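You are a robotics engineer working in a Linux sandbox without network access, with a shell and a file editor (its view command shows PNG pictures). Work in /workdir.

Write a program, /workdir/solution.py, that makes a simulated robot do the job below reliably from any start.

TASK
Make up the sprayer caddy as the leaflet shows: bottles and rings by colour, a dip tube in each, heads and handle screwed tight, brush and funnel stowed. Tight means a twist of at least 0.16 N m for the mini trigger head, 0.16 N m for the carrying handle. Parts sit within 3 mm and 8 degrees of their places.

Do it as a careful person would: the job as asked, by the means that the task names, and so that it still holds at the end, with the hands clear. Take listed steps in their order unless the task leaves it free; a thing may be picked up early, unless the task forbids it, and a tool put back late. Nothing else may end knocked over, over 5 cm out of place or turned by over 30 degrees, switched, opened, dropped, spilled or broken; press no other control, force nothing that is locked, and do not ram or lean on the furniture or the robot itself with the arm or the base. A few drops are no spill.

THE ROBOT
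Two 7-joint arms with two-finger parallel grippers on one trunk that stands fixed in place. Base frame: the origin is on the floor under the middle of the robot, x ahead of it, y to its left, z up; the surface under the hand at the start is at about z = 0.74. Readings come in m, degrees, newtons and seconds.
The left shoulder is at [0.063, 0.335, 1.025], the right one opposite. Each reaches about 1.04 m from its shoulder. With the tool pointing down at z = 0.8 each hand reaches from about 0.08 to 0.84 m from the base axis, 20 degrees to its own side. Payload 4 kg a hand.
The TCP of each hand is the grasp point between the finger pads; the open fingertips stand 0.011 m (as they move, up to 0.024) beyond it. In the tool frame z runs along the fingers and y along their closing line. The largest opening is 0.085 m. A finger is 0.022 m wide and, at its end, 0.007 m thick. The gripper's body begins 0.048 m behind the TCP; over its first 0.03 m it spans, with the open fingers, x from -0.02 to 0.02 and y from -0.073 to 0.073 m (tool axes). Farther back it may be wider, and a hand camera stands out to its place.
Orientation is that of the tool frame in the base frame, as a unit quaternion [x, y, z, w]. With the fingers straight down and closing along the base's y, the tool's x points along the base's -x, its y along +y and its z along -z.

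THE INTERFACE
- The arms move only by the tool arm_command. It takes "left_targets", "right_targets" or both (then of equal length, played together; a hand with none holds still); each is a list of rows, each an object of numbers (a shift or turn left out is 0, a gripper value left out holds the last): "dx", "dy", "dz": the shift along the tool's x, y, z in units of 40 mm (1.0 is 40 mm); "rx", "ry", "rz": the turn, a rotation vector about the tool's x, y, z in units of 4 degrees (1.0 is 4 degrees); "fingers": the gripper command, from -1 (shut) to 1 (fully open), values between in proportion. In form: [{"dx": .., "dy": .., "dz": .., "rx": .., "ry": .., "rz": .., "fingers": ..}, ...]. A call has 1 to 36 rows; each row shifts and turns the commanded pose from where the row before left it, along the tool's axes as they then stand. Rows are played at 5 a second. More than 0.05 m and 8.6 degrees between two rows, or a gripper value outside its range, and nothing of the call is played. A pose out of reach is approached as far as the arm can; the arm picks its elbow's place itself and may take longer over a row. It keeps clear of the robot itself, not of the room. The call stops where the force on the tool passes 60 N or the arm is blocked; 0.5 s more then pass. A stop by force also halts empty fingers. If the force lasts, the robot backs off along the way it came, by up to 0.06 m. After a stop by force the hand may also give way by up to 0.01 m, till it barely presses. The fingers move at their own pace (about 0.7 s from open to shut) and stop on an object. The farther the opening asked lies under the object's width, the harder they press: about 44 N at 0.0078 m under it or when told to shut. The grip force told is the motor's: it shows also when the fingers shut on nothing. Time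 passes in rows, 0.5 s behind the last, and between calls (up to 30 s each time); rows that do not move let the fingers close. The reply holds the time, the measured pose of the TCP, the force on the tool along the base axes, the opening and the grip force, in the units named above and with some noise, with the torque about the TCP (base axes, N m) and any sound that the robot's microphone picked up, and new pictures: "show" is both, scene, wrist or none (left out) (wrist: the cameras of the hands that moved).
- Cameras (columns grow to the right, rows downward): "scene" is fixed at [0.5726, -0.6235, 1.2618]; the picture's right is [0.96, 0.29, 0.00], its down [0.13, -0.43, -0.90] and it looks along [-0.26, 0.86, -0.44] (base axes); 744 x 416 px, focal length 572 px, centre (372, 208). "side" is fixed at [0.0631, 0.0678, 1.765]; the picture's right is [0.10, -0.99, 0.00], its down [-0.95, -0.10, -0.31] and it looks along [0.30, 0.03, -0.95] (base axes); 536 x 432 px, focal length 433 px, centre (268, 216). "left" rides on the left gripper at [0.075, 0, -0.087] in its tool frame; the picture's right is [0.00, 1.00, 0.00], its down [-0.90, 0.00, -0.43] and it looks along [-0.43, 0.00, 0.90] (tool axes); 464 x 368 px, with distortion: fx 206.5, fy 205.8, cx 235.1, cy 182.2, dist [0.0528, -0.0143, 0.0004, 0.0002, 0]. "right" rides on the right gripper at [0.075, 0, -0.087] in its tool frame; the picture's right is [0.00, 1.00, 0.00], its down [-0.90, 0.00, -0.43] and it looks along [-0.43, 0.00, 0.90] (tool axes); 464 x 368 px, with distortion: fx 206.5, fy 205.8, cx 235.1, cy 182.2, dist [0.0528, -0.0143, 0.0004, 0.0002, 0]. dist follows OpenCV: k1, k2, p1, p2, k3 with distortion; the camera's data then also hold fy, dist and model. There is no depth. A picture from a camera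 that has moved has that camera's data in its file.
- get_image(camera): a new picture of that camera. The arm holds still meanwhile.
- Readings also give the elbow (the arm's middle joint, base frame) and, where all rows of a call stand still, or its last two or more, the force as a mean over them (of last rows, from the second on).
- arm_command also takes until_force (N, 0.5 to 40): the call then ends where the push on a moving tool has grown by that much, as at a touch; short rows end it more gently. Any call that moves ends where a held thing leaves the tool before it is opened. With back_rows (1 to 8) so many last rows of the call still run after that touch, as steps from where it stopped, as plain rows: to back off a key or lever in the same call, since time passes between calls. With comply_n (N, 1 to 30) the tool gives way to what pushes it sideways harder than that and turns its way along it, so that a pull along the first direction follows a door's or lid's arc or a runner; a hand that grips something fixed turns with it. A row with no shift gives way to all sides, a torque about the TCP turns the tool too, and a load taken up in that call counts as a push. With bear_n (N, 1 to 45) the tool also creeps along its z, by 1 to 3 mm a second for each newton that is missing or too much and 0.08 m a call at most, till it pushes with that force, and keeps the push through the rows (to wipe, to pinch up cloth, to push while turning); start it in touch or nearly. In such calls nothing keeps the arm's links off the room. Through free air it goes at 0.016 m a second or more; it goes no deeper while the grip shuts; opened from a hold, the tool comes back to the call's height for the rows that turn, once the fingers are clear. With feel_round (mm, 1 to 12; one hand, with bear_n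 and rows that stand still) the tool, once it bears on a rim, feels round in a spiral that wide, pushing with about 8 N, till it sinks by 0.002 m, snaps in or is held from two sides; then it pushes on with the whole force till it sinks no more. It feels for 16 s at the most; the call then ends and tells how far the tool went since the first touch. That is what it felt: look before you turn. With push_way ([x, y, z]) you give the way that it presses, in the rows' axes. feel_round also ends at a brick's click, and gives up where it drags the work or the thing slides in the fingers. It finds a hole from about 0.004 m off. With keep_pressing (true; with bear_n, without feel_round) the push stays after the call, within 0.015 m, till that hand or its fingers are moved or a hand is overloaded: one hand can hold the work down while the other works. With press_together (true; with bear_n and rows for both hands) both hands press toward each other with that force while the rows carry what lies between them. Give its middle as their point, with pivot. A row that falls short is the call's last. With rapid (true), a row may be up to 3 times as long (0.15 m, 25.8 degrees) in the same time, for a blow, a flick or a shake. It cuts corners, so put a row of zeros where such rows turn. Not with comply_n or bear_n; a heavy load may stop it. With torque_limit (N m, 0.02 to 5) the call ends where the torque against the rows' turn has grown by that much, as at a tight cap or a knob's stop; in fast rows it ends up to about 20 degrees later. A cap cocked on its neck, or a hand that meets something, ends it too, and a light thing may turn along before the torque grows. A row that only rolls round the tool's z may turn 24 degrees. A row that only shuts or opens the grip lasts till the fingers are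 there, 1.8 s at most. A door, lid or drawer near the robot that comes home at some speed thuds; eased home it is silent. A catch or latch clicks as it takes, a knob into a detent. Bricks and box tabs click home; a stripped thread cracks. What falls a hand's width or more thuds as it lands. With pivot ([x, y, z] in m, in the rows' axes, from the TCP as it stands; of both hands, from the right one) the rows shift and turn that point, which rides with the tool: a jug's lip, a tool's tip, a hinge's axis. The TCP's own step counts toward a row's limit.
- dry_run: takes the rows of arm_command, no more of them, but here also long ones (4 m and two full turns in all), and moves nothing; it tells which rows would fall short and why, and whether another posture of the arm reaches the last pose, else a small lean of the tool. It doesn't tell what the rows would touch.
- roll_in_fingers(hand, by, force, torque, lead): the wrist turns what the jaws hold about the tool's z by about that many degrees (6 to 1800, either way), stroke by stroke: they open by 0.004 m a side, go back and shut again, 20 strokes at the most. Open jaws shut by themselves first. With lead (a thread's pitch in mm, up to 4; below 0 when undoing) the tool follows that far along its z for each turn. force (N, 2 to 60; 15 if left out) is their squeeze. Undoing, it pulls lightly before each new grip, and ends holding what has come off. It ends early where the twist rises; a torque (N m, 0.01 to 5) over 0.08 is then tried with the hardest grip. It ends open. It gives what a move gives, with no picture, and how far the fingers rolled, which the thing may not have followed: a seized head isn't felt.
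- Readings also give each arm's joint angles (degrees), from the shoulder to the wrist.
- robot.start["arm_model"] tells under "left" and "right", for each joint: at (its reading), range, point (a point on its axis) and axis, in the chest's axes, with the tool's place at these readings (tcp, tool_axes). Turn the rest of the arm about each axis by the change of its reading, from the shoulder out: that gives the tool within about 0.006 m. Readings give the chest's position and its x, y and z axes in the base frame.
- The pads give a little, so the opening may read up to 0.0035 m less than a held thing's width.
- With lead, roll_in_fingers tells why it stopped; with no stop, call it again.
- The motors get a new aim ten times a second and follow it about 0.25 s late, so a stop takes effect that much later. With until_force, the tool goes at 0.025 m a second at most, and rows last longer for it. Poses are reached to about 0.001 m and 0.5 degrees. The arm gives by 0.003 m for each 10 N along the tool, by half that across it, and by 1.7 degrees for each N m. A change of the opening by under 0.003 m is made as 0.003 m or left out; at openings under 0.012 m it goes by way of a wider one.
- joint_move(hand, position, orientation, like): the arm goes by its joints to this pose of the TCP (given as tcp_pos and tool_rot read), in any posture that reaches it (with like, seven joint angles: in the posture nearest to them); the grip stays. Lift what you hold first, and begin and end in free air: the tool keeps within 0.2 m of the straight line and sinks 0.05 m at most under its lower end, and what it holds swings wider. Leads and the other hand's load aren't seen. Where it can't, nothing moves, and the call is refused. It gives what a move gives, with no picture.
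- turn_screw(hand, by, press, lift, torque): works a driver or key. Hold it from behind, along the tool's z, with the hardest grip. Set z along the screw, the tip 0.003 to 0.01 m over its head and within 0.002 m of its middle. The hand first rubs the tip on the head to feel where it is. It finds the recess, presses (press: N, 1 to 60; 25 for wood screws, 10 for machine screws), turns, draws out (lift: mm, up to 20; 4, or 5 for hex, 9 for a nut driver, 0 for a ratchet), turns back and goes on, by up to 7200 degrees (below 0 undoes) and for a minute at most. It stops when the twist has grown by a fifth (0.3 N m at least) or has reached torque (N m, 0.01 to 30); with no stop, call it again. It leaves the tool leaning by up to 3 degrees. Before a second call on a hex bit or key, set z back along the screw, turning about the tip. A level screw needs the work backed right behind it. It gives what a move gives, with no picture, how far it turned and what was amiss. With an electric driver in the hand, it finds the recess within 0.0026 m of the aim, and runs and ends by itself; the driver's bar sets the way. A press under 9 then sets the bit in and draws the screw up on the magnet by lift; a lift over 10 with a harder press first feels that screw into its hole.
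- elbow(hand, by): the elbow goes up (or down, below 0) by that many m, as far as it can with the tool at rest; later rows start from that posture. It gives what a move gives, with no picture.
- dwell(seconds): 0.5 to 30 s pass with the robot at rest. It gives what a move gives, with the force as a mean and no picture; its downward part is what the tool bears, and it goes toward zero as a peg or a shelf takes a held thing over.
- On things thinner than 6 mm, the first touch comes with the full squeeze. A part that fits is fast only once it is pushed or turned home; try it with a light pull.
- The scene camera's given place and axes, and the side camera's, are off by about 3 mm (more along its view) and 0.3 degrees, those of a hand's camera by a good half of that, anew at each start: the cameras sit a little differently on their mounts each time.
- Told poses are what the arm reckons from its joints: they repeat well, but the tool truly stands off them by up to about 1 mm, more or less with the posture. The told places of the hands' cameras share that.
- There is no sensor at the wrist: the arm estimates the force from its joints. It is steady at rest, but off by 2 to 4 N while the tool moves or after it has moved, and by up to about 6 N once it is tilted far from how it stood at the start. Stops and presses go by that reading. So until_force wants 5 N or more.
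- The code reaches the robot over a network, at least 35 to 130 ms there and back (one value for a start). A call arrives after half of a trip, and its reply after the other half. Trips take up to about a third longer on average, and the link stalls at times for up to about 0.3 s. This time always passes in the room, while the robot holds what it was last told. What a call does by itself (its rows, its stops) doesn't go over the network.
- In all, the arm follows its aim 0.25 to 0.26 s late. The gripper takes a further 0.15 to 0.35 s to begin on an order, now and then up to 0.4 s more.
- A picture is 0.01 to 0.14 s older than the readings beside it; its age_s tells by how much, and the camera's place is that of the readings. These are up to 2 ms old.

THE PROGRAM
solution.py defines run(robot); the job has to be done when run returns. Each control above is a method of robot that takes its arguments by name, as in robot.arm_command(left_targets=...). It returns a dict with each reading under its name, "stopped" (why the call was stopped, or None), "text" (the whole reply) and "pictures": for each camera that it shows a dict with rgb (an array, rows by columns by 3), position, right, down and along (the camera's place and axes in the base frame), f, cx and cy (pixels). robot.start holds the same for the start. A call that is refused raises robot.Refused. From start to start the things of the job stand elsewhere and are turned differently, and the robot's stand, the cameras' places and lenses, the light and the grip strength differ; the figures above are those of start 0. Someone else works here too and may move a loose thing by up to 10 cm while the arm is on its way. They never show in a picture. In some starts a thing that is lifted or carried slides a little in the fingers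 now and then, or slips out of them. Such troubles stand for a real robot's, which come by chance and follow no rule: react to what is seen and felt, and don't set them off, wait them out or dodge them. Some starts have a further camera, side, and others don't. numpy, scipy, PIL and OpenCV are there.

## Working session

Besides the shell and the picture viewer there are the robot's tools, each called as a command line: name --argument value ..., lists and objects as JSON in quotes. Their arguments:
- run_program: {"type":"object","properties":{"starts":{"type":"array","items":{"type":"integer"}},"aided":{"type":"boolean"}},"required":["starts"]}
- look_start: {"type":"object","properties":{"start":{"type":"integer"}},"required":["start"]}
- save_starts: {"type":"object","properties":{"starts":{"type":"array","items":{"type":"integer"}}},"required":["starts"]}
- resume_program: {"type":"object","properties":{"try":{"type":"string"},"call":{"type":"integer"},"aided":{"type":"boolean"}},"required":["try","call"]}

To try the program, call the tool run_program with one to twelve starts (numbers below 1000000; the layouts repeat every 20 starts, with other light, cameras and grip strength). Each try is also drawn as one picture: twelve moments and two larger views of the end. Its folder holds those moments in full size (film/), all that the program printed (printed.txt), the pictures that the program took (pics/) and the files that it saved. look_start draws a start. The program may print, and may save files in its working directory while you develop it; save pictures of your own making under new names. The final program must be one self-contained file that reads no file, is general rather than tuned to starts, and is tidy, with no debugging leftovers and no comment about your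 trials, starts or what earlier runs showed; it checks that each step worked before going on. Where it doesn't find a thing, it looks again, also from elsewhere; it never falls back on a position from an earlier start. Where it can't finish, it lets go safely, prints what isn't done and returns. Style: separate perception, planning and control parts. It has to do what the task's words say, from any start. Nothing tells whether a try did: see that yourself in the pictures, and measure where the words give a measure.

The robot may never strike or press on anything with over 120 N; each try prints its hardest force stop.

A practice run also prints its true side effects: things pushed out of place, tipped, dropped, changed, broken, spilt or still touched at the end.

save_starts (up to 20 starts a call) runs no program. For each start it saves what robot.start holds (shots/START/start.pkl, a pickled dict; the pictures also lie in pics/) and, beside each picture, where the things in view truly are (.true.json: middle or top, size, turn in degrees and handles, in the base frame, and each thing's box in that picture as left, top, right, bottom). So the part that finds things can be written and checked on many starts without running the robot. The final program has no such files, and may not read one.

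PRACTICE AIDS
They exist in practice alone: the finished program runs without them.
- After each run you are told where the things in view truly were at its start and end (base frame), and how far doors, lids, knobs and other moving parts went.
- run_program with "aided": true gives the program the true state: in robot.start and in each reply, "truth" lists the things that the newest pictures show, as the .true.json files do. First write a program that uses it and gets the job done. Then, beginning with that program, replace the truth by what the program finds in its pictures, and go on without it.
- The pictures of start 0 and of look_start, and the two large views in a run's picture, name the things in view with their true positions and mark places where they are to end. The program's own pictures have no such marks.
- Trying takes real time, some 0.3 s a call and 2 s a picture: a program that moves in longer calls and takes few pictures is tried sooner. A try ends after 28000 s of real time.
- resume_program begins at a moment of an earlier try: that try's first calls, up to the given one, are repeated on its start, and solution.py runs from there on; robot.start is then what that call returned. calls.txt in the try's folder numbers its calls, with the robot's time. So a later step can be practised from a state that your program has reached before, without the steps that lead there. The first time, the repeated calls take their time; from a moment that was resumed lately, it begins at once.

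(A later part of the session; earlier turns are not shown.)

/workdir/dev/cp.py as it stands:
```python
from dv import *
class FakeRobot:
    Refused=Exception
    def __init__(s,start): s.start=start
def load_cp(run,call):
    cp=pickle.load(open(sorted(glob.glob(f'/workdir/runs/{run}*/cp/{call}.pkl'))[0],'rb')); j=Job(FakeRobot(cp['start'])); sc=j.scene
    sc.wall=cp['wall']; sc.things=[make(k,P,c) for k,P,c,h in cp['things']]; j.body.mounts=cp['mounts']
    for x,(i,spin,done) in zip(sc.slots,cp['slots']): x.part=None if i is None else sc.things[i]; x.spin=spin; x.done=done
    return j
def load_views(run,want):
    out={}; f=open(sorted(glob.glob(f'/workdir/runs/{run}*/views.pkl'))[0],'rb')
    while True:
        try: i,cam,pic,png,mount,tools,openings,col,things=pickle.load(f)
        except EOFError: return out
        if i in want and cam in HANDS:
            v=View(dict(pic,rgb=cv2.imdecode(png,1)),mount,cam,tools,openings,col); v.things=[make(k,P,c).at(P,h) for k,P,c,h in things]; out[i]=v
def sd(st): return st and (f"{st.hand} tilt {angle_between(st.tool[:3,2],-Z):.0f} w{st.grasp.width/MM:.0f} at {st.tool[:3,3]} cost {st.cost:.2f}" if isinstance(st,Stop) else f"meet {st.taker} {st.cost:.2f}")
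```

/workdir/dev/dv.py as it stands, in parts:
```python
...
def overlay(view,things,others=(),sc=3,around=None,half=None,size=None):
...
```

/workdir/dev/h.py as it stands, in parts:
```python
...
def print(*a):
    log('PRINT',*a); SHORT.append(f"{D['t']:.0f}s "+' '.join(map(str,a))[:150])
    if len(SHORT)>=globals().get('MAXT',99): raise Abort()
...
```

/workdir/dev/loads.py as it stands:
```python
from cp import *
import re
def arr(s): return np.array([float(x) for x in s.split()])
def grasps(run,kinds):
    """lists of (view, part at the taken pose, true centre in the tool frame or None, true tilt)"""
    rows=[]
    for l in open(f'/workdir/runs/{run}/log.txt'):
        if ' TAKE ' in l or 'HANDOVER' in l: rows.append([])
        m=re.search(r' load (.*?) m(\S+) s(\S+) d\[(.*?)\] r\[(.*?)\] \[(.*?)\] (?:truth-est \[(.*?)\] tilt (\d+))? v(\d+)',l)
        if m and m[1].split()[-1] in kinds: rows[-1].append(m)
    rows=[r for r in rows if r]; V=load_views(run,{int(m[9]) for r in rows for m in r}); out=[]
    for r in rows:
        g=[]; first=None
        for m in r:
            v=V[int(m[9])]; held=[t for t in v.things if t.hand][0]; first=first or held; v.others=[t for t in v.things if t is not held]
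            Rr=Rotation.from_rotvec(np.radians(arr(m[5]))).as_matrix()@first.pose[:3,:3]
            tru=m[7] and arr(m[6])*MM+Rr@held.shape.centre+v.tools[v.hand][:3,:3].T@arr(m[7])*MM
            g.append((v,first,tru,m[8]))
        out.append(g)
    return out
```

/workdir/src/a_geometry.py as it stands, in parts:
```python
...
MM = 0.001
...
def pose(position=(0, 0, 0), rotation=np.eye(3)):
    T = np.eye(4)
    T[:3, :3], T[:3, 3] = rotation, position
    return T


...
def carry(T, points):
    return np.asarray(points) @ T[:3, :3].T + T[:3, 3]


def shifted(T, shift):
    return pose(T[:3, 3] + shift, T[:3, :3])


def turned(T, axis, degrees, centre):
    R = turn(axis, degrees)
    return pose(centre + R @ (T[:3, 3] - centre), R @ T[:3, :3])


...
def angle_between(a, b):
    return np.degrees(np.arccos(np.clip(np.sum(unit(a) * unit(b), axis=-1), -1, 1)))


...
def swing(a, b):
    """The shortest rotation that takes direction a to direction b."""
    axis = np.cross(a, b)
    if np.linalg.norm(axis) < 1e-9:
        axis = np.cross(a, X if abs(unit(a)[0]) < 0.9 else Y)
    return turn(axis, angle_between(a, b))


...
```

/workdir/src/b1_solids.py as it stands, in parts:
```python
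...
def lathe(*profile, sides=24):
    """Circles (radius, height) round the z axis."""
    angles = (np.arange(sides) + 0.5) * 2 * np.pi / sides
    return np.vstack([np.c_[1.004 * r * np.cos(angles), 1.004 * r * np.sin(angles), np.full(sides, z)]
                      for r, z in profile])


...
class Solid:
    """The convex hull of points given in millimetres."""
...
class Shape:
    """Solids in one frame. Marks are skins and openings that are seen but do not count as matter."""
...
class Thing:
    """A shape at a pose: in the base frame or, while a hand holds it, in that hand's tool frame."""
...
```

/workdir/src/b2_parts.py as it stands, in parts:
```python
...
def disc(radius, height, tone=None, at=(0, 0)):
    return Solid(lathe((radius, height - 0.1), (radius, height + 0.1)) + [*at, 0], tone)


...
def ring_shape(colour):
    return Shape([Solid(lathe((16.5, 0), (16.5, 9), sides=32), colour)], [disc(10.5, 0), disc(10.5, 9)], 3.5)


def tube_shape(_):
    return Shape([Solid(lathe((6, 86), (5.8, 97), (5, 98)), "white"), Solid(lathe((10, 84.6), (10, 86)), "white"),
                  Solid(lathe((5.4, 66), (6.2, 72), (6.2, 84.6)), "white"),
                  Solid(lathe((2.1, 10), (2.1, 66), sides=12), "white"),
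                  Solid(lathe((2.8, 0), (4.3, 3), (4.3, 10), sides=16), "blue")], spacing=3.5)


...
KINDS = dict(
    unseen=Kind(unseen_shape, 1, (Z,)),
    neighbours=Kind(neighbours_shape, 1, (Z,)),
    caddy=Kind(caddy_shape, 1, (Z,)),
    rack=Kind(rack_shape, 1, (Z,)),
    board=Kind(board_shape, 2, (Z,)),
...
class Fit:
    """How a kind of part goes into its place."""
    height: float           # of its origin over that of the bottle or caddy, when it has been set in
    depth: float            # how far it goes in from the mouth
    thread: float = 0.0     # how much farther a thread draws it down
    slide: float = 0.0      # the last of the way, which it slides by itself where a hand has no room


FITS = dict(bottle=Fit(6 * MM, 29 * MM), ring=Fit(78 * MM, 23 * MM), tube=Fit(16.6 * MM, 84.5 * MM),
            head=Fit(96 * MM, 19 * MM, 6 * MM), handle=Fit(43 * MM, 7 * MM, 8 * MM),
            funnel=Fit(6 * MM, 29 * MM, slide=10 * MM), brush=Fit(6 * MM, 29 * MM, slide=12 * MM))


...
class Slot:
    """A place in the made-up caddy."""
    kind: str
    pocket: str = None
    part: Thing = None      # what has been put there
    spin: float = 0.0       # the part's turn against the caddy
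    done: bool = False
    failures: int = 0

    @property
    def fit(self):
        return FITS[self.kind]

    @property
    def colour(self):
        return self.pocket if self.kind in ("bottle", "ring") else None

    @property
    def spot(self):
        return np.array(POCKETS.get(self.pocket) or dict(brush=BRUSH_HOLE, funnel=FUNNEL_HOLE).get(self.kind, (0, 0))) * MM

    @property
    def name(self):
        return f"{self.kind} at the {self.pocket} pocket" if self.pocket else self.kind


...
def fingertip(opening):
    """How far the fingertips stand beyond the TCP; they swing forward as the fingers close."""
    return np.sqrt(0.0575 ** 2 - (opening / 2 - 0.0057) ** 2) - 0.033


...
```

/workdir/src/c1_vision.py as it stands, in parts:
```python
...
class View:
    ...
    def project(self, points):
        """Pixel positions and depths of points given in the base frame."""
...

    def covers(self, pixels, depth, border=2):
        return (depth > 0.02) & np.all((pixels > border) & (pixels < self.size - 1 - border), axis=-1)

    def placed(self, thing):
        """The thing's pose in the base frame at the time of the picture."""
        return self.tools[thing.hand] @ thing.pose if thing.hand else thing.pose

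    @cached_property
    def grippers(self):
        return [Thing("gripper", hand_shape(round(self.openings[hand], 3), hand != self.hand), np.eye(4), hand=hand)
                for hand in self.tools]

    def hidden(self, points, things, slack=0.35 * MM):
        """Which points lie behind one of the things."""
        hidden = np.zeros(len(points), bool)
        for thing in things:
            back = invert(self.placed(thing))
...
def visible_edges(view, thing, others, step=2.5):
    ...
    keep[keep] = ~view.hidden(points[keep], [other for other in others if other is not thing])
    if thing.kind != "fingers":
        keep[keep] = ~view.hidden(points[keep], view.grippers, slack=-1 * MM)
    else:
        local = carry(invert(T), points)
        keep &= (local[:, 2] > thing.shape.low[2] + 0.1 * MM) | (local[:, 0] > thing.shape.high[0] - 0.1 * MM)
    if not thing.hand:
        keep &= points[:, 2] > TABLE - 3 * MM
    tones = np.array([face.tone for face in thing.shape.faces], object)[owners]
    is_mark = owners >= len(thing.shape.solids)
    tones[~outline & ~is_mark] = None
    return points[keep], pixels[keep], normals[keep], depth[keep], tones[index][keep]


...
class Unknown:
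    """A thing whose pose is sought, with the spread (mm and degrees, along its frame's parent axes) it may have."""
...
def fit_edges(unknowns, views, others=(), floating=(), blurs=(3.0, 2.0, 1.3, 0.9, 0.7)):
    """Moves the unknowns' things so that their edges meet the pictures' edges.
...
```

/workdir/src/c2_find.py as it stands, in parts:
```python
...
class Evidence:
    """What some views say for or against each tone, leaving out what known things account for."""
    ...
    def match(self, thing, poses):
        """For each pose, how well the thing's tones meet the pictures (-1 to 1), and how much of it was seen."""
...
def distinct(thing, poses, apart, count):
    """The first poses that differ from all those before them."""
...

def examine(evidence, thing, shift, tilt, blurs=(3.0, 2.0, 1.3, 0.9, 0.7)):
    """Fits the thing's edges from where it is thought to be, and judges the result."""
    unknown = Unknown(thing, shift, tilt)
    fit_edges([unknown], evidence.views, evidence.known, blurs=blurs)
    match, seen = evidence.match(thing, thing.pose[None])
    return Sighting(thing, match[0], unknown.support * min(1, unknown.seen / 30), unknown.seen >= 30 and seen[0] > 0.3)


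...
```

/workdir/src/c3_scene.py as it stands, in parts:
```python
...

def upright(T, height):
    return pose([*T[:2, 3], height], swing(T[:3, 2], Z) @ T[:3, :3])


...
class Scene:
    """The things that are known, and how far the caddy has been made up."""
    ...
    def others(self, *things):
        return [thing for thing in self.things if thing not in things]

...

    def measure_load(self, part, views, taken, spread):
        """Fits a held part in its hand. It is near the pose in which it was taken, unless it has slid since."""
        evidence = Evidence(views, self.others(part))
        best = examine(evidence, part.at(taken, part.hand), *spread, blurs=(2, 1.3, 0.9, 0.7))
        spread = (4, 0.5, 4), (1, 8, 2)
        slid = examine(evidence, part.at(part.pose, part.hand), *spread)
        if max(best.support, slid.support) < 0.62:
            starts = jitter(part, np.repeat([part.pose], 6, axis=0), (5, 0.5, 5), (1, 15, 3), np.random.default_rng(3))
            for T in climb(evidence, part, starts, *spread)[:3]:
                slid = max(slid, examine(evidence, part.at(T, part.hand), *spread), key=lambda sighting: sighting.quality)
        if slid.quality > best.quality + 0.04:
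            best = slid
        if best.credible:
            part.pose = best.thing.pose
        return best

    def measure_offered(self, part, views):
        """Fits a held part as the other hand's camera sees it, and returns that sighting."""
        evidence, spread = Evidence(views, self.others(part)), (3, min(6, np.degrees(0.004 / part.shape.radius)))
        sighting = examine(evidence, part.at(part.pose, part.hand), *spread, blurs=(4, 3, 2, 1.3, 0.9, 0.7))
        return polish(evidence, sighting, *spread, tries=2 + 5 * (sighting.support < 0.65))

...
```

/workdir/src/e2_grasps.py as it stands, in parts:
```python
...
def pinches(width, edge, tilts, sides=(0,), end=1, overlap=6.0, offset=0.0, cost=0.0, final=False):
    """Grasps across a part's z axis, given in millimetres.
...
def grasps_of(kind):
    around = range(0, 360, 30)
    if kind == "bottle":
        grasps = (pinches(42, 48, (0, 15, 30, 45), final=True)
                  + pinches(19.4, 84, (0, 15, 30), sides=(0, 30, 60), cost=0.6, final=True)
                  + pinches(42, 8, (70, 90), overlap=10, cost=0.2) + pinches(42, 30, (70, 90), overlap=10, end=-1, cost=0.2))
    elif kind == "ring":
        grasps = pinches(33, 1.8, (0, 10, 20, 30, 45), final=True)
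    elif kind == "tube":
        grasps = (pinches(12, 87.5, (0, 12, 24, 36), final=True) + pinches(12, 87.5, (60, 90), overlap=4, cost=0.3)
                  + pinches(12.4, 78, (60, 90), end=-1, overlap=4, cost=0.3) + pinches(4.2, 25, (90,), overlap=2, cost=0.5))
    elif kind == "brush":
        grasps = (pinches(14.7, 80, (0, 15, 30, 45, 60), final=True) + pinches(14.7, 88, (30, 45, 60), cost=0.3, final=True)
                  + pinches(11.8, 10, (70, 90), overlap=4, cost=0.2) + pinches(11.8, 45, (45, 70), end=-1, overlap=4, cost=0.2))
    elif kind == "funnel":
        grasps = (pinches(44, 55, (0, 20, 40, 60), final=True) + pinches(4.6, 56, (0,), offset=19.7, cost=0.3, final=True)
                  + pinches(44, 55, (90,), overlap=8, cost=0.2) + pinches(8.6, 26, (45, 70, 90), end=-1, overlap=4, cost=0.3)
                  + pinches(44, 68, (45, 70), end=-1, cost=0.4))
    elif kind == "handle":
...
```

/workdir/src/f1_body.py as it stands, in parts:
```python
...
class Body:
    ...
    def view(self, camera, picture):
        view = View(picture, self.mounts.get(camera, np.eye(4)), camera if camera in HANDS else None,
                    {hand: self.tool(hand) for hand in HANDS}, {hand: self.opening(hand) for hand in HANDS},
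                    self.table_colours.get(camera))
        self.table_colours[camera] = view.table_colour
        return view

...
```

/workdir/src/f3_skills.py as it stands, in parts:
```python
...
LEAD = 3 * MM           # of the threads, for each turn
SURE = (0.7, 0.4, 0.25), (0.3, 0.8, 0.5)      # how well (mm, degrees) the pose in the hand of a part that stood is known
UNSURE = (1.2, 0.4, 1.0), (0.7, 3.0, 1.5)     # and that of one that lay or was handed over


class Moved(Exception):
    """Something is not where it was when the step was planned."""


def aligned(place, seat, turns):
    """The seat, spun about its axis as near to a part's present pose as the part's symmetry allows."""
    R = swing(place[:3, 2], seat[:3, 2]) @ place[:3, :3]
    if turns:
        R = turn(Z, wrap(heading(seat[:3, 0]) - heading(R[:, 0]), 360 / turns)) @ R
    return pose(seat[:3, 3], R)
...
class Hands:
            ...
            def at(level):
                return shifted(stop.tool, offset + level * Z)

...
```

```bash
cd /workdir && cp -r src dev/src_old2 && python3 - <<'EOF'
import re
def sub(f,a,b,n=1):
    s=open(f).read(); assert s.count(a)>=1,(f,a); open(f,'w').write(s.replace(a,b) if n==0 else s.replace(a,b,n))
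f='src/b2_parts.py'
sub(f,"lathe((16.5, 0), (16.5, 9), sides=32), colour)], [disc(10.5, 0), disc(10.5, 9)]","lathe((16, 0), (16, 9), sides=32), colour)], [disc(10.8, 0), disc(10.8, 9)]")
sub(f,'''    thread: float = 0.0     # how much farther a thread draws it down
    slide: float = 0.0      # the last of the way, which it slides by itself where a hand has no room


FITS = dict(bottle=Fit(6 * MM, 29 * MM), ring=Fit(78 * MM, 23 * MM), tube=Fit(16.6 * MM, 84.5 * MM),
            head=Fit(96 * MM, 19 * MM, 6 * MM), handle=Fit(43 * MM, 7 * MM, 8 * MM),
            funnel=Fit(6 * MM, 29 * MM, slide=10 * MM), brush=Fit(6 * MM, 29 * MM, slide=12 * MM))
''','''    slack: float = 6 * MM   # nothing can hold it up this near to the end of that way
    thread: float = 0.0     # how much farther a thread draws it down
    slide: float = 0.0      # the last of the way, which it slides by itself where a hand has no room
    taps: int = 7           # how often it may be tried at the mouth before its seat in the fingers is in doubt


FITS = dict(bottle=Fit(6 * MM, 29 * MM), ring=Fit(78 * MM, 23 * MM, taps=3), tube=Fit(16.6 * MM, 84.5 * MM, taps=5),
            head=Fit(96 * MM, 19 * MM, 3.6 * MM, 6 * MM, taps=13), handle=Fit(43 * MM, 7 * MM, 3 * MM, 8 * MM),
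            funnel=Fit(6 * MM, 29 * MM, slide=10 * MM, taps=5), brush=Fit(6 * MM, 29 * MM, slide=12 * MM, taps=5))
''')
sub(f,'''    done: bool = False
    failures: int = 0
''','''    wound: float = 0.0      # how far it has been turned along its thread
    done: bool = False
    taps: int = 0           # tries at its mouth that have missed
    failures: float = 0.0
''')
sub('src/e2_grasps.py',"pinches(33, 1.8,","pinches(32, 1.8,")

f='src/c3_scene.py'
s=open(f).read()
a=s.index("    def measure_load("); b=s.index("    def measure_offered(")
s=s[:a]+'''    def measure_load(self, part, view, hold):
        """Fits a held part in its hand. It is near the pose in which it was taken, unless it has slid since."""
        evidence = Evidence([view], self.others(part))
        best = examine(evidence, part.at(hold.pose, part.hand), *hold.spread, blurs=(2, 1.3, 0.9, 0.7))
        down = np.abs(view.tools[part.hand][2, :3]) * [1, 0, 1]
        spread, pinch = (np.hypot(0.5, 4 * down), (0.7, 10, 1)), (fingertip(view.openings[part.hand]) - 5 * MM) * Z
        slid = examine(evidence, part.at(part.pose, part.hand), *spread, pivot=pinch)
        if max(best.support, slid.support) < 0.6:
            starts = np.array([shifted(turned(part.pose, Y, angle, pinch), drop * down)
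                               for angle in range(-60, 61, 4) for drop in (0, 4 * MM, 8 * MM)])
            for T in starts[np.argsort(-evidence.match(part, starts)[0])[:5]]:
                option = examine(evidence, part.at(T, part.hand), *spread, pivot=pinch)
                slid = option if option.quality > slid.quality + 0.03 else slid
        seen = slid if slid.quality > best.quality + 0.04 else best
        if view.shift(part, seen.thing) > hold.tolerance and slid.quality > best.quality - 0.03:
            best, hold.pose, hold.spread = slid, slid.thing.pose, UNSURE
        if best.support > 0.4:
            part.pose, hold.tolerance = best.thing.pose, 1.3
        return best

'''+s[b:]
s=s.replace('''

def upright(T, height):''','''SURE = (0.7, 0.4, 0.25), (0.3, 0.8, 0.5)      # how well (mm, degrees) the pose in the hand of a part that stood is known
UNSURE = (1.2, 0.4, 1.0), (0.7, 3.0, 1.5)     # and that of one that lay, was handed over or has slid


@dataclass
class Hold:
    """What is known of a part's pose in the hand from the way it was taken."""
    pose: np.ndarray
    spread: tuple
    tolerance: float = 3.0      # pixels by which the part may be off in the next picture without having slid


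def upright(T, height):''',1)
open(f,'w').write(s)

f='src/c1_vision.py'
sub(f,'''    @cached_property
    def grippers(self):''','''    def shift(self, thing, moved):
        """How far the picture of a thing moves with it, in pixels."""
        before, after = (self.project(carry(self.placed(state), state.shape.probes))[0] for state in (thing, moved))
        return cKDTree(before).query(after)[0].max() if not KINDS[thing.kind].turns and False else np.sqrt(np.mean(np.sum((after - before) ** 2, axis=1)))

    @cached_property
    def grippers(self):''')
sub(f,"cKDTree(before).query(after)[0].max() if not KINDS[thing.kind].turns and False else ","")
f='src/c2_find.py'
sub(f,'''def examine(evidence, thing, shift, tilt, blurs=(3.0, 2.0, 1.3, 0.9, 0.7)):''','''def examine(evidence, thing, shift, tilt, pivot=None, blurs=(3.0, 2.0, 1.3, 0.9, 0.7)):''')
sub(f,"unknown = Unknown(thing, shift, tilt)\n    fit_edges([unknown], evidence.views","unknown = Unknown(thing, shift, tilt, pivot)\n    fit_edges([unknown], evidence.views")
EOF
grep -n cKDTree src/*.py
cat > dev/t18.py <<'EOF'
from loads import *
import sys
for kind in sys.argv[1:]:
  E=[]
  for s in (0,1,2,3,4,6):
    for g in grasps(f'023_start{s}',[kind]):
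        part=g[0][1].at(g[0][1].pose.copy(),g[0][1].hand); T=g[0][0].tools[part.hand]@part.pose
        hold=Hold(part.pose,SURE if T[2,2]>.9995 and kind!='head' else UNSURE); out=f'{s} {part.name:13s}'; show=False
        for k,(v,_,tru,tilt) in enumerate(g):
            sc=Scene(.5); sc.things=v.others+[part]; p0=hold.pose; before=part.at(part.pose,part.hand); r=sc.measure_load(part,v,hold); slid=hold.pose is not p0
            e=(tru-part.centre)*1000 if tru is not None else np.zeros(3); est=angle_between((v.tools[v.hand]@part.pose)[:3,2],Z)
            out+=f" | s{r.support:.2f} px{v.shift(before,part):.1f}{'*' if slid else ''} {e.round(1)} t{est:.0f}/{tilt}"; show|=slid or r.support<.5 or np.abs(e).max()>1.6
            if k<2 and np.abs(e).max()<20: E.append([*e,r.support,v.shift(before,part)])
        if show: print(out[:330])
  E=np.array(E); print(kind,'mean',E.mean(0).round(2),'sd',E.std(0).round(2),'px first',np.percentile(E[::2,4],[50,90]).round(1))
EOF
cd dev && python3 t18.py ring tube bottle head
```

```text
src/a_geometry.py:12:from scipy.spatial import ConvexHull, cKDTree
2 red ring      | s0.92 px0.9 [ 0.1  0.4 -0.5] t0/0 | s0.85 px0.5 [ 0.  -1.  -0.4] t0/0 | s0.87 px0.2 [ 0.6 -0.7 -0.8] t0/0 | s0.87 px0.4 [ 0.7 -0.9 -0.7] t2/2 | s0.66 px6.0* [ 0.8 -0.2 -0.4] t26/33 | s0.74 px0.9 [ 0.1 -0.5  1.3] t2/1 | s0.72 px0.8 [ 0.  -0.8  1.2] t16/13 | s0.71 px0.4 [-1.3  0.   1. ] t25/12 | s0.71 px0.9 [ 0.7
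6 red ring      | s0.92 px0.6 [-0.7  0.2  0.1] t0/0 | s0.81 px0.5 [-0.9  0.1 -0.5] t1/1 | s0.81 px0.7 [-0.5  0.5 -0.2] t4/4 | s0.83 px4.0* [-0.2  0.6  0. ] t17/39 | s0.68 px0.3 [-1.2  0.   0.7] t2/18 | s0.67 px0.4 [-1.6  0.3  0.4] t4/16
6 blue ring     | s0.92 px0.8 [-0.8  0.3 -0.1] t0/0 | s0.84 px1.0 [-0.8 -0.3 -0.1] t0/1 | s0.83 px0.1 [-0.   0.  -0.1] t2/3 | s0.81 px3.7* [-0.3  0.6 -1.5] t20/32 | s0.66 px1.0 [-1.2  0.1  1.7] t4/9 | s0.65 px0.3 [-1.   0.5  0.5] t16/4
ring mean [-0.04 -0.27 -0.02  0.87  0.62] sd [0.65 0.64 0.38 0.04 0.36] px first [0.6 1.1]
0 tube          | s0.74 px1.5 [-2.3 -0.7  1. ] t0/0 | s0.75 px0.2 [-1.5  0.2  0.5] t0/0
0 tube          | s0.73 px1.2 [-0.4 -1.9  0.3] t0/1 | s0.76 px0.3 [-0.3 -1.6  0. ] t0/0
1 tube          | s0.52 px1.7 [ 1.   0.5 -0.1] t0/0 | s0.59 px1.1 [ 0.   0.9 -0.2] t2/2 | s0.60 px0.3 [ 0.7  1.1 -1.2] t2/2 | s0.57 px1.4* [ 2.6  1.4 -3.6] t1/1 | s0.61 px1.6* [ 2.5  0.7 -3.8] t1/0 | s0.60 px1.8* [ 3.5  0.7 -4.1] t1/2 | s0.61 px0.6 [ 3.3  1.  -4.8] t3/2 | s0.68 px0.3 [ 4.   0.2 -3.7] t7/6 | s0.68 px2.8* [ 1.7  0
1 tube          | s0.46 px0.7 [ 0.8  0.9 -0.5] t0/0
2 tube          | s0.66 px0.6 [-1.8  1.5 -0.1] t0/1 | s0.78 px0.7 [-2.5  1.6  1.1] t1/1
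2 tube          | s0.67 px1.4 [-1.6  1.9 -0. ] t0/1 | s0.60 px0.2 [-1.4  2.  -0.3] t0/1
2 tube          | s0.66 px1.7 [-2.6  1.3  0.3] t0/0 | s0.73 px0.9 [-2.1  0.9  0.7] t0/0
3 tube          | s0.49 px1.7 [ 0.3 -1.   0.2] t0/0 | s0.68 px1.2* [ 1.7  0.1 -2.3] t9/9 | s0.63 px0.3 [ 1.6 -0.3 -3. ] t1/0
4 tube          | s0.61 px1.1 [ 0.4 -1.  -0.3] t0/1 | s0.71 px0.8 [ 1.  -1.6 -0.3] t0/1
4 tube          | s0.53 px1.2 [ 0.3 -1.7 -0.4] t0/1 | s0.73 px0.6 [ 0.6 -1.2 -1.1] t0/1
tube mean [-0.28 -0.16  0.01  0.66  0.86] sd [0.96 0.92 0.51 0.07 0.43] px first [0.8 1.2]
0 green bottle  | s0.70 px1.4 [ 1.3 -0.4 -0.4] t0/0 | s0.72 px0.3 [ 1.7  0.8 -0.3] t0/0
0 red bottle    | s0.69 px1.5 [ 0.4  0.8 -0.4] t0/0 | s0.73 px2.6* [ 1.6  0.6 -0.3] t1/2
1 red bottle    | s0.56 px1.0 [ 0.  -1.9  0.4] t0/0 | s0.66 px0.5 [-0.3 -1.5  0.4] t0/0
1 blue bottle   | s0.60 px1.8 [-0.3 -1.8  0.1] t1/0 | s0.63 px0.5 [-0.7 -1.2  0.4] t0/1
4 blue bottle   | s0.61 px1.0 [ 0.   0.5 -0.4] t0/0 | s0.70 px2.2* [ 0.3 -0.8 -0.1] t0/0
bottle mean [ 0.22  0.01 -0.07  0.66  0.89] sd [0.79 0.71 0.3  0.06 0.51] px first [1.  1.6]
0 head          | s0.74 px1.1 [-3.2 -1.5  0.6] t102/101
2 head          | s0.78 px0.8 [0. 0. 0.] t2/None | s0.72 px1.1* [0. 0. 0.] t2/None
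2 head          | s0.82 px1.2 [0. 0. 0.] t1/None | s0.80 px1.5* [0. 0. 0.] t1/None
3 head          | s0.76 px1.6 [0. 0. 0.] t62/None | s0.78 px1.9* [0. 0. 0.] t1/None
6 head          | s0.78 px0.8 [-0.8  0.1 -1. ] t74/73 | s0.73 px1.5* [ 0.4 -0.2  1.2] t1/1
head mean [-0.21 -0.1   0.18  0.74  1.29] sd [0.69 0.37 0.55 0.06 0.63] px first [0.9 2.5]
```

```bash
cd /workdir/dev && cat > t19.py <<'EOF'
from loads import *
ims=[]
for s,k,j in ((0,0,1),(1,1,1),(1,1,3),(3,0,1),(4,1,1),(6,2,0)):
    g=grasps(f'023_start{s}',['tube'])[k]; v,t,tru,_=g[j]; part=t.at(t.pose.copy(),t.hand)
    r=examine(Evidence([v],v.others),part,*SURE,blurs=(2,1.3,.9,.7))
    c=carry(v.placed(part),[0,0,.07]); a=overlay(v,[],v.others,6,c,.03,300); b=overlay(v,[part],v.others,6,c,.03,300); ims.append(np.vstack([a,b]))
cv2.imwrite('/workdir/v/m.png',np.hstack(ims)[...,::-1])
EOF
python3 t19.py
```

```text
(no output)
```

View /workdir/v/m.png

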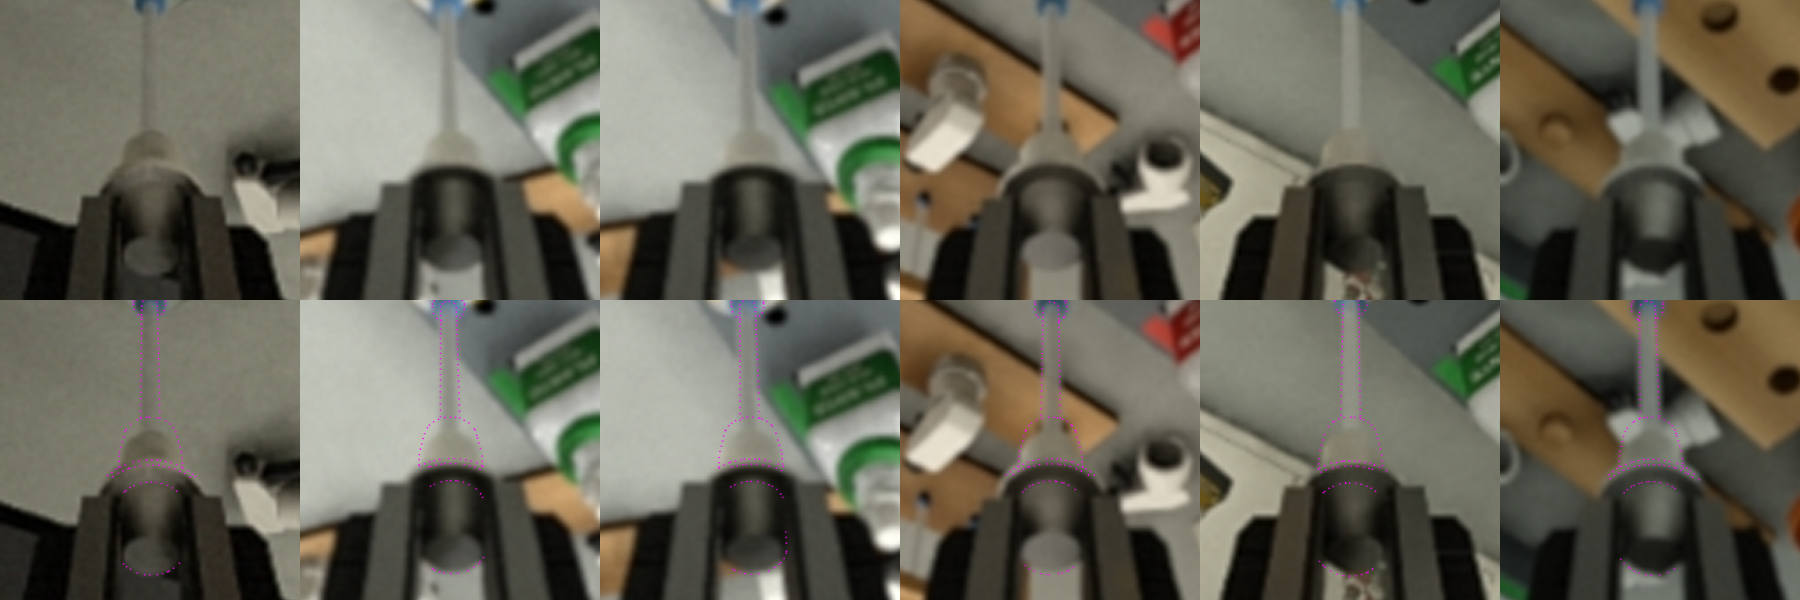

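```bash
cd /workdir && python3 - <<'EOF'
def sub(f,a,b,n=1):
    s=open(f).read(); assert s.count(a)>=1,(f,a); open(f,'w').write(s.replace(a,b) if n==0 else s.replace(a,b,n))
f='src/c1_vision.py'
sub(f,'''    tones = np.array([face.tone for face in thing.shape.faces], object)[owners]
''','''    shaded = ("white", "milky") if thing.hand else ()
    tones = np.array([None if face.tone in shaded else face.tone for face in thing.shape.faces], object)[owners]
''')
sub(f,'''        before, after = (self.project(carry(self.placed(state), state.shape.probes))[0] for state in (thing, moved))
''','''        A, B = self.placed(thing), self.placed(moved)
        if not KINDS[thing.kind].turns:
            B = pose(B[:3, 3], swing(A[:3, 2], B[:3, 2]) @ A[:3, :3])
        before, after = (self.project(carry(T, thing.shape.probes))[0] for T in (A, B))
''')
sub('src/a_geometry.py','ConvexHull, cKDTree','ConvexHull')
EOF
cd dev && cat > t20.py <<'EOF'
from loads import *
from scipy.optimize import minimize
G=[x for s in (0,1,2,3,4,6) for g in grasps(f'023_start{s}',['tube']) for x in g[:2]]
def shape(p):
    z0,r0,r1,rt,zf,rf,top,rk,rb,hb=p
    return Shape([Solid(lathe((rk,zf+1.4),(rk-.2,top-1),(rk-1,top)),"white"),Solid(lathe((rf,zf),(rf,zf+1.4)),"white"),Solid(lathe((r0,z0),(r1,z0+5),(r1,zf)),"white"),
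      Solid(lathe((rt,hb),(rt,z0),sides=12),"white"),Solid(lathe((rb-1.5,0),(rb,3),(rb,hb),sides=16),"blue")],spacing=3.5)
def trial(p,free=False):
    sh=shape(p); out=[]
    for v,t,tru,tilt in G:
        th=Thing('tube',sh,t.pose.copy(),t.colour,t.hand); u=Unknown(th,(0.7,.4,.25),(.3,.8,.5)); fit_edges([u],[v],v.others,blurs=(1.6,1,.7)); o=[u.support,*((tru-carry(th.pose,t.shape.centre))*1000)]
        if free:
            th=Thing('tube',sh,t.pose.copy(),t.colour,t.hand); w=Unknown(th,(.5,.5,4),(.7,10,1),pivot=[0,0,.019]); fit_edges([w],[v],v.others); o+=[w.support,*((tru-carry(th.pose,t.shape.centre))*1000)]
        out.append(o)
    return np.mean(out,axis=0),np.std(out,axis=0)
p=np.array([66,5.4,6.2,2.1,84.6,10,98,6,4.3,10.]); print(trial(p,True)); best=trial(p)[0][0]
for scale in (1,.5):
  for k,st in enumerate([2.5,.5,.4,.25,.6,.5,.6,.3,.3,1.5]):
    for sg in (1,-1):
        moved=False
        while True:
            q=p.copy(); q[k]+=sg*st*scale; r=trial(q)[0][0]
            if r<=best+.001: break
            p,best,moved=q,r,True
        if moved: break
  print(p,best)
print(trial(p,True))
EOF
time python3 t20.py
```

```text
(array([ 0.661, -0.248, -0.136,  0.049,  0.661, -0.24 , -0.143,  0.27 ]), array([0.073, 0.917, 0.909, 0.363, 0.071, 0.858, 0.934, 0.89 ]))
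[71.   5.9  6.6  2.1 85.2  9.5 98.   6.   4.  10. ] 0.7387682420762836
[72.25  6.15  6.6   2.1  85.2   9.5  98.    6.    4.   10.  ] 0.7468523027840056
(array([ 0.747, -0.607, -0.163,  0.068,  0.742, -0.565, -0.167,  0.002]), array([0.075, 0.951, 0.938, 0.368, 0.075, 0.859, 0.957, 0.801]))
real	0m17.358s
user	0m17.237s
sys	0m0.112s
```

```bash
cd /workdir && python3 - <<'EOF'
def sub(f,a,b,n=1):
    s=open(f).read(); assert s.count(a)>=1,(f,a); open(f,'w').write(s.replace(a,b) if n==0 else s.replace(a,b,n))
f='src/b2_parts.py'
sub(f,'''Solid(lathe((10, 84.6), (10, 86)), "white"),
                  Solid(lathe((5.4, 66), (6.2, 72), (6.2, 84.6)), "white"),
                  Solid(lathe((2.1, 10), (2.1, 66), sides=12), "white"),
                  Solid(lathe((2.8, 0), (4.3, 3), (4.3, 10), sides=16), "blue")]''','''Solid(lathe((9.6, 84.9), (9.6, 86.3)), "white"),
                  Solid(lathe((6.1, 72), (6.5, 77), (6.5, 84.9)), "white"),
                  Solid(lathe((2.1, 10), (2.1, 72), sides=12), "white"),
                  Solid(lathe((2.6, 0), (4.1, 3), (4.1, 10), sides=16), "blue")]''')
sub('src/e2_grasps.py',"pinches(12.4, 78, (60, 90), end=-1","pinches(13, 82, (60, 90), end=-1")
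f='src/c3_scene.py'
s=open(f).read()
a=s.index("    def measure_load("); b=s.index("    def measure_offered(")
s=s[:a]+'''    def measure_load(self, part, view, hold):
        """Fits a held part in its hand. It is near the pose in which it was taken, unless it has slid since."""
        evidence = Evidence([view], self.others(part))
        down = np.abs(view.tools[part.hand][2, :3]) * [1, 0, 1]
        pinch = (fingertip(view.openings[part.hand]) - 5 * MM) * Z

        def after_slide(T):
            return examine(evidence, part.at(T, part.hand), np.hypot(0.5, 4 * down), (0.7, 10, 1), pinch)

        best = examine(evidence, part.at(hold.pose, part.hand), *hold.spread, blurs=(2, 1.3, 0.9, 0.7))
        slid = after_slide(part.pose)
        if best.support < 0.55 or view.shift(part, (slid if slid.quality > best.quality + 0.04 else best).thing) > hold.tolerance:
            starts = np.array([shifted(turned(part.pose, Y, angle, pinch), drop * down)
                               for angle in range(-60, 61, 4) for drop in (0, 4 * MM, 8 * MM, 14 * MM)])
            starts = distinct(part, starts[np.argsort(-evidence.match(part, starts)[0])], 2.5 * MM, 8)
            slid = max([slid] + [after_slide(T) for T in starts], key=lambda option: option.quality + 0.02 * (option is slid))
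            if view.shift(part, slid.thing) > hold.tolerance and slid.quality > best.quality - 0.03:
                best, hold.pose, hold.spread = slid, slid.thing.pose, UNSURE
        if best.support > Hold.LEAST_SUPPORT:
            part.pose, hold.tolerance = best.thing.pose, 1.6
        return best

'''+s[b:]
s=s.replace('''without having slid
''','''without having slid
    LEAST_SUPPORT = 0.42
''',1)
open(f,'w').write(s)
EOF
cd dev && time python3 t18.py ring tube bottle head
```

```text
2 red ring      | s0.92 px0.9 [ 0.1  0.4 -0.5] t0/0 | s0.85 px0.5 [ 0.  -1.  -0.4] t0/0 | s0.87 px0.2 [ 0.6 -0.7 -0.8] t0/0 | s0.87 px0.4 [ 0.7 -0.9 -0.7] t2/2 | s0.83 px7.5* [ 1.4 -0.1 -0.8] t41/33 | s0.69 px0.7 [ 0.8 -0.5  0.9] t7/1 | s0.67 px0.8 [ 0.9 -0.8  0.5] t6/13 | s0.76 px0.5 [-0.7 -0.1  0.8] t14/12 | s0.69 px0.5 [ 0.7 
6 red ring      | s0.92 px0.6 [-0.7  0.2  0.1] t0/0 | s0.81 px0.5 [-0.9  0.1 -0.5] t1/1 | s0.81 px0.7 [-0.5  0.5 -0.2] t4/4 | s0.87 px4.0* [-0.   0.5 -0.2] t17/39 | s0.65 px0.4 [-1.2  0.   0.8] t2/18 | s0.67 px0.4 [-1.5  0.2  0.3] t5/16
6 blue ring     | s0.92 px0.8 [-0.8  0.3 -0.1] t0/0 | s0.84 px1.0 [-0.8 -0.3 -0.1] t0/1 | s0.83 px0.1 [-0.   0.  -0.1] t2/3 | s0.76 px5.6* [ 0.1  0.6 -1. ] t37/32 | s0.57 px0.7 [-0.4  0.2  1.4] t12/9 | s0.65 px0.5 [ 0.3  0.5 -0.2] t1/4
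ring mean [-0.04 -0.27 -0.02  0.87  0.62] sd [0.65 0.64 0.38 0.04 0.36] px first [0.6 1.1]
0 tube          | s0.83 px1.4 [-2.5 -0.8  1. ] t0/0 | s0.86 px0.3 [-1.7  0.2  0.5] t0/0
0 tube          | s0.82 px0.7 [-1.  -2.   0.3] t0/1 | s0.86 px0.4 [-0.4 -1.6  0. ] t0/0
1 tube          | s0.58 px1.3 [ 0.7  0.4 -0.1] t0/0 | s0.71 px0.8 [-0.1  0.9 -0.2] t1/2 | s0.68 px0.2 [ 0.6  1.  -1.2] t2/2 | s0.65 px0.2 [ 0.3  1.2 -1.6] t0/1 | s0.67 px0.6 [ 1.   0.5 -0.7] t1/0 | s0.68 px1.8* [ 0.4  0.9 -1.4] t2/2 | s0.75 px0.5 [ 0.5  1.1 -1.9] t2/2 | s0.75 px0.3 [ 1.2  0.4 -1.2] t6/6 | s0.72 px1.5 [ 0.4  0.8 
2 tube          | s0.73 px0.6 [-2.   1.6 -0.1] t0/1 | s0.82 px0.4 [-2.4  1.5  1.1] t1/1
2 tube          | s0.78 px1.6 [-1.8  1.9 -0. ] t0/1 | s0.73 px0.4 [-1.9  1.9 -0.2] t0/1
2 tube          | s0.66 px1.6 [-2.7  1.2  0.3] t0/0 | s0.81 px0.8 [-2.3  0.8  0.7] t0/0
3 tube          | s0.70 px1.5 [-0.9 -1.7 -0.1] t0/1 | s0.72 px0.4 [-0.8 -0.5  0.1] t0/1
4 tube          | s0.68 px0.8 [ 0.  -1.1 -0.3] t1/1 | s0.77 px0.7 [ 0.6 -1.7 -0.3] t0/1
4 tube          | s0.67 px1.1 [-0.  -1.8 -0.4] t0/1 | s0.83 px0.4 [ 0.5 -1.3 -1.1] t0/1
tube mean [-0.49 -0.16  0.06  0.73  0.76] sd [0.92 0.93 0.37 0.08 0.39] px first [0.6 0.9]
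0 green bottle  | s0.74 px1.4 [ 1.3 -0.4 -0.4] t0/0 | s0.74 px0.4 [ 1.7  0.7 -0.3] t0/0
0 red bottle    | s0.72 px1.5 [ 0.4  0.7 -0.5] t0/0 | s0.76 px2.5* [ 1.6  0.6 -0.3] t1/2
1 red bottle    | s0.59 px1.0 [ 0.  -1.9  0.4] t0/0 | s0.65 px0.5 [-0.3 -1.5  0.4] t0/0
1 blue bottle   | s0.64 px1.7 [-0.3 -1.7  0. ] t1/0 | s0.65 px0.5 [-0.7 -1.2  0.4] t0/1
4 blue bottle   | s0.63 px1.0 [ 0.   0.6 -0.4] t0/0 | s0.71 px2.2* [ 0.3 -0.8 -0.1] t0/0
bottle mean [ 0.22  0.01 -0.07  0.68  0.88] sd [0.79 0.71 0.3  0.07 0.51] px first [1.  1.6]
0 head          | s0.75 px1.1 [-3.1 -1.6  0.5] t102/101
2 head          | s0.79 px0.8 [0. 0. 0.] t2/None | s0.65 px2.1* [0. 0. 0.] t5/None
3 head          | s0.76 px1.6 [0. 0. 0.] t62/None | s0.77 px1.9* [0. 0. 0.] t1/None
4 head          | s0.79 px2.9 [-0.9 -0.4  1.7] t74/75
head mean [-0.21 -0.1   0.18  0.75  1.31] sd [0.68 0.38 0.52 0.07 0.67] px first [0.9 2.7]
real	0m11.087s
user	0m10.848s
sys	0m0.373s
```

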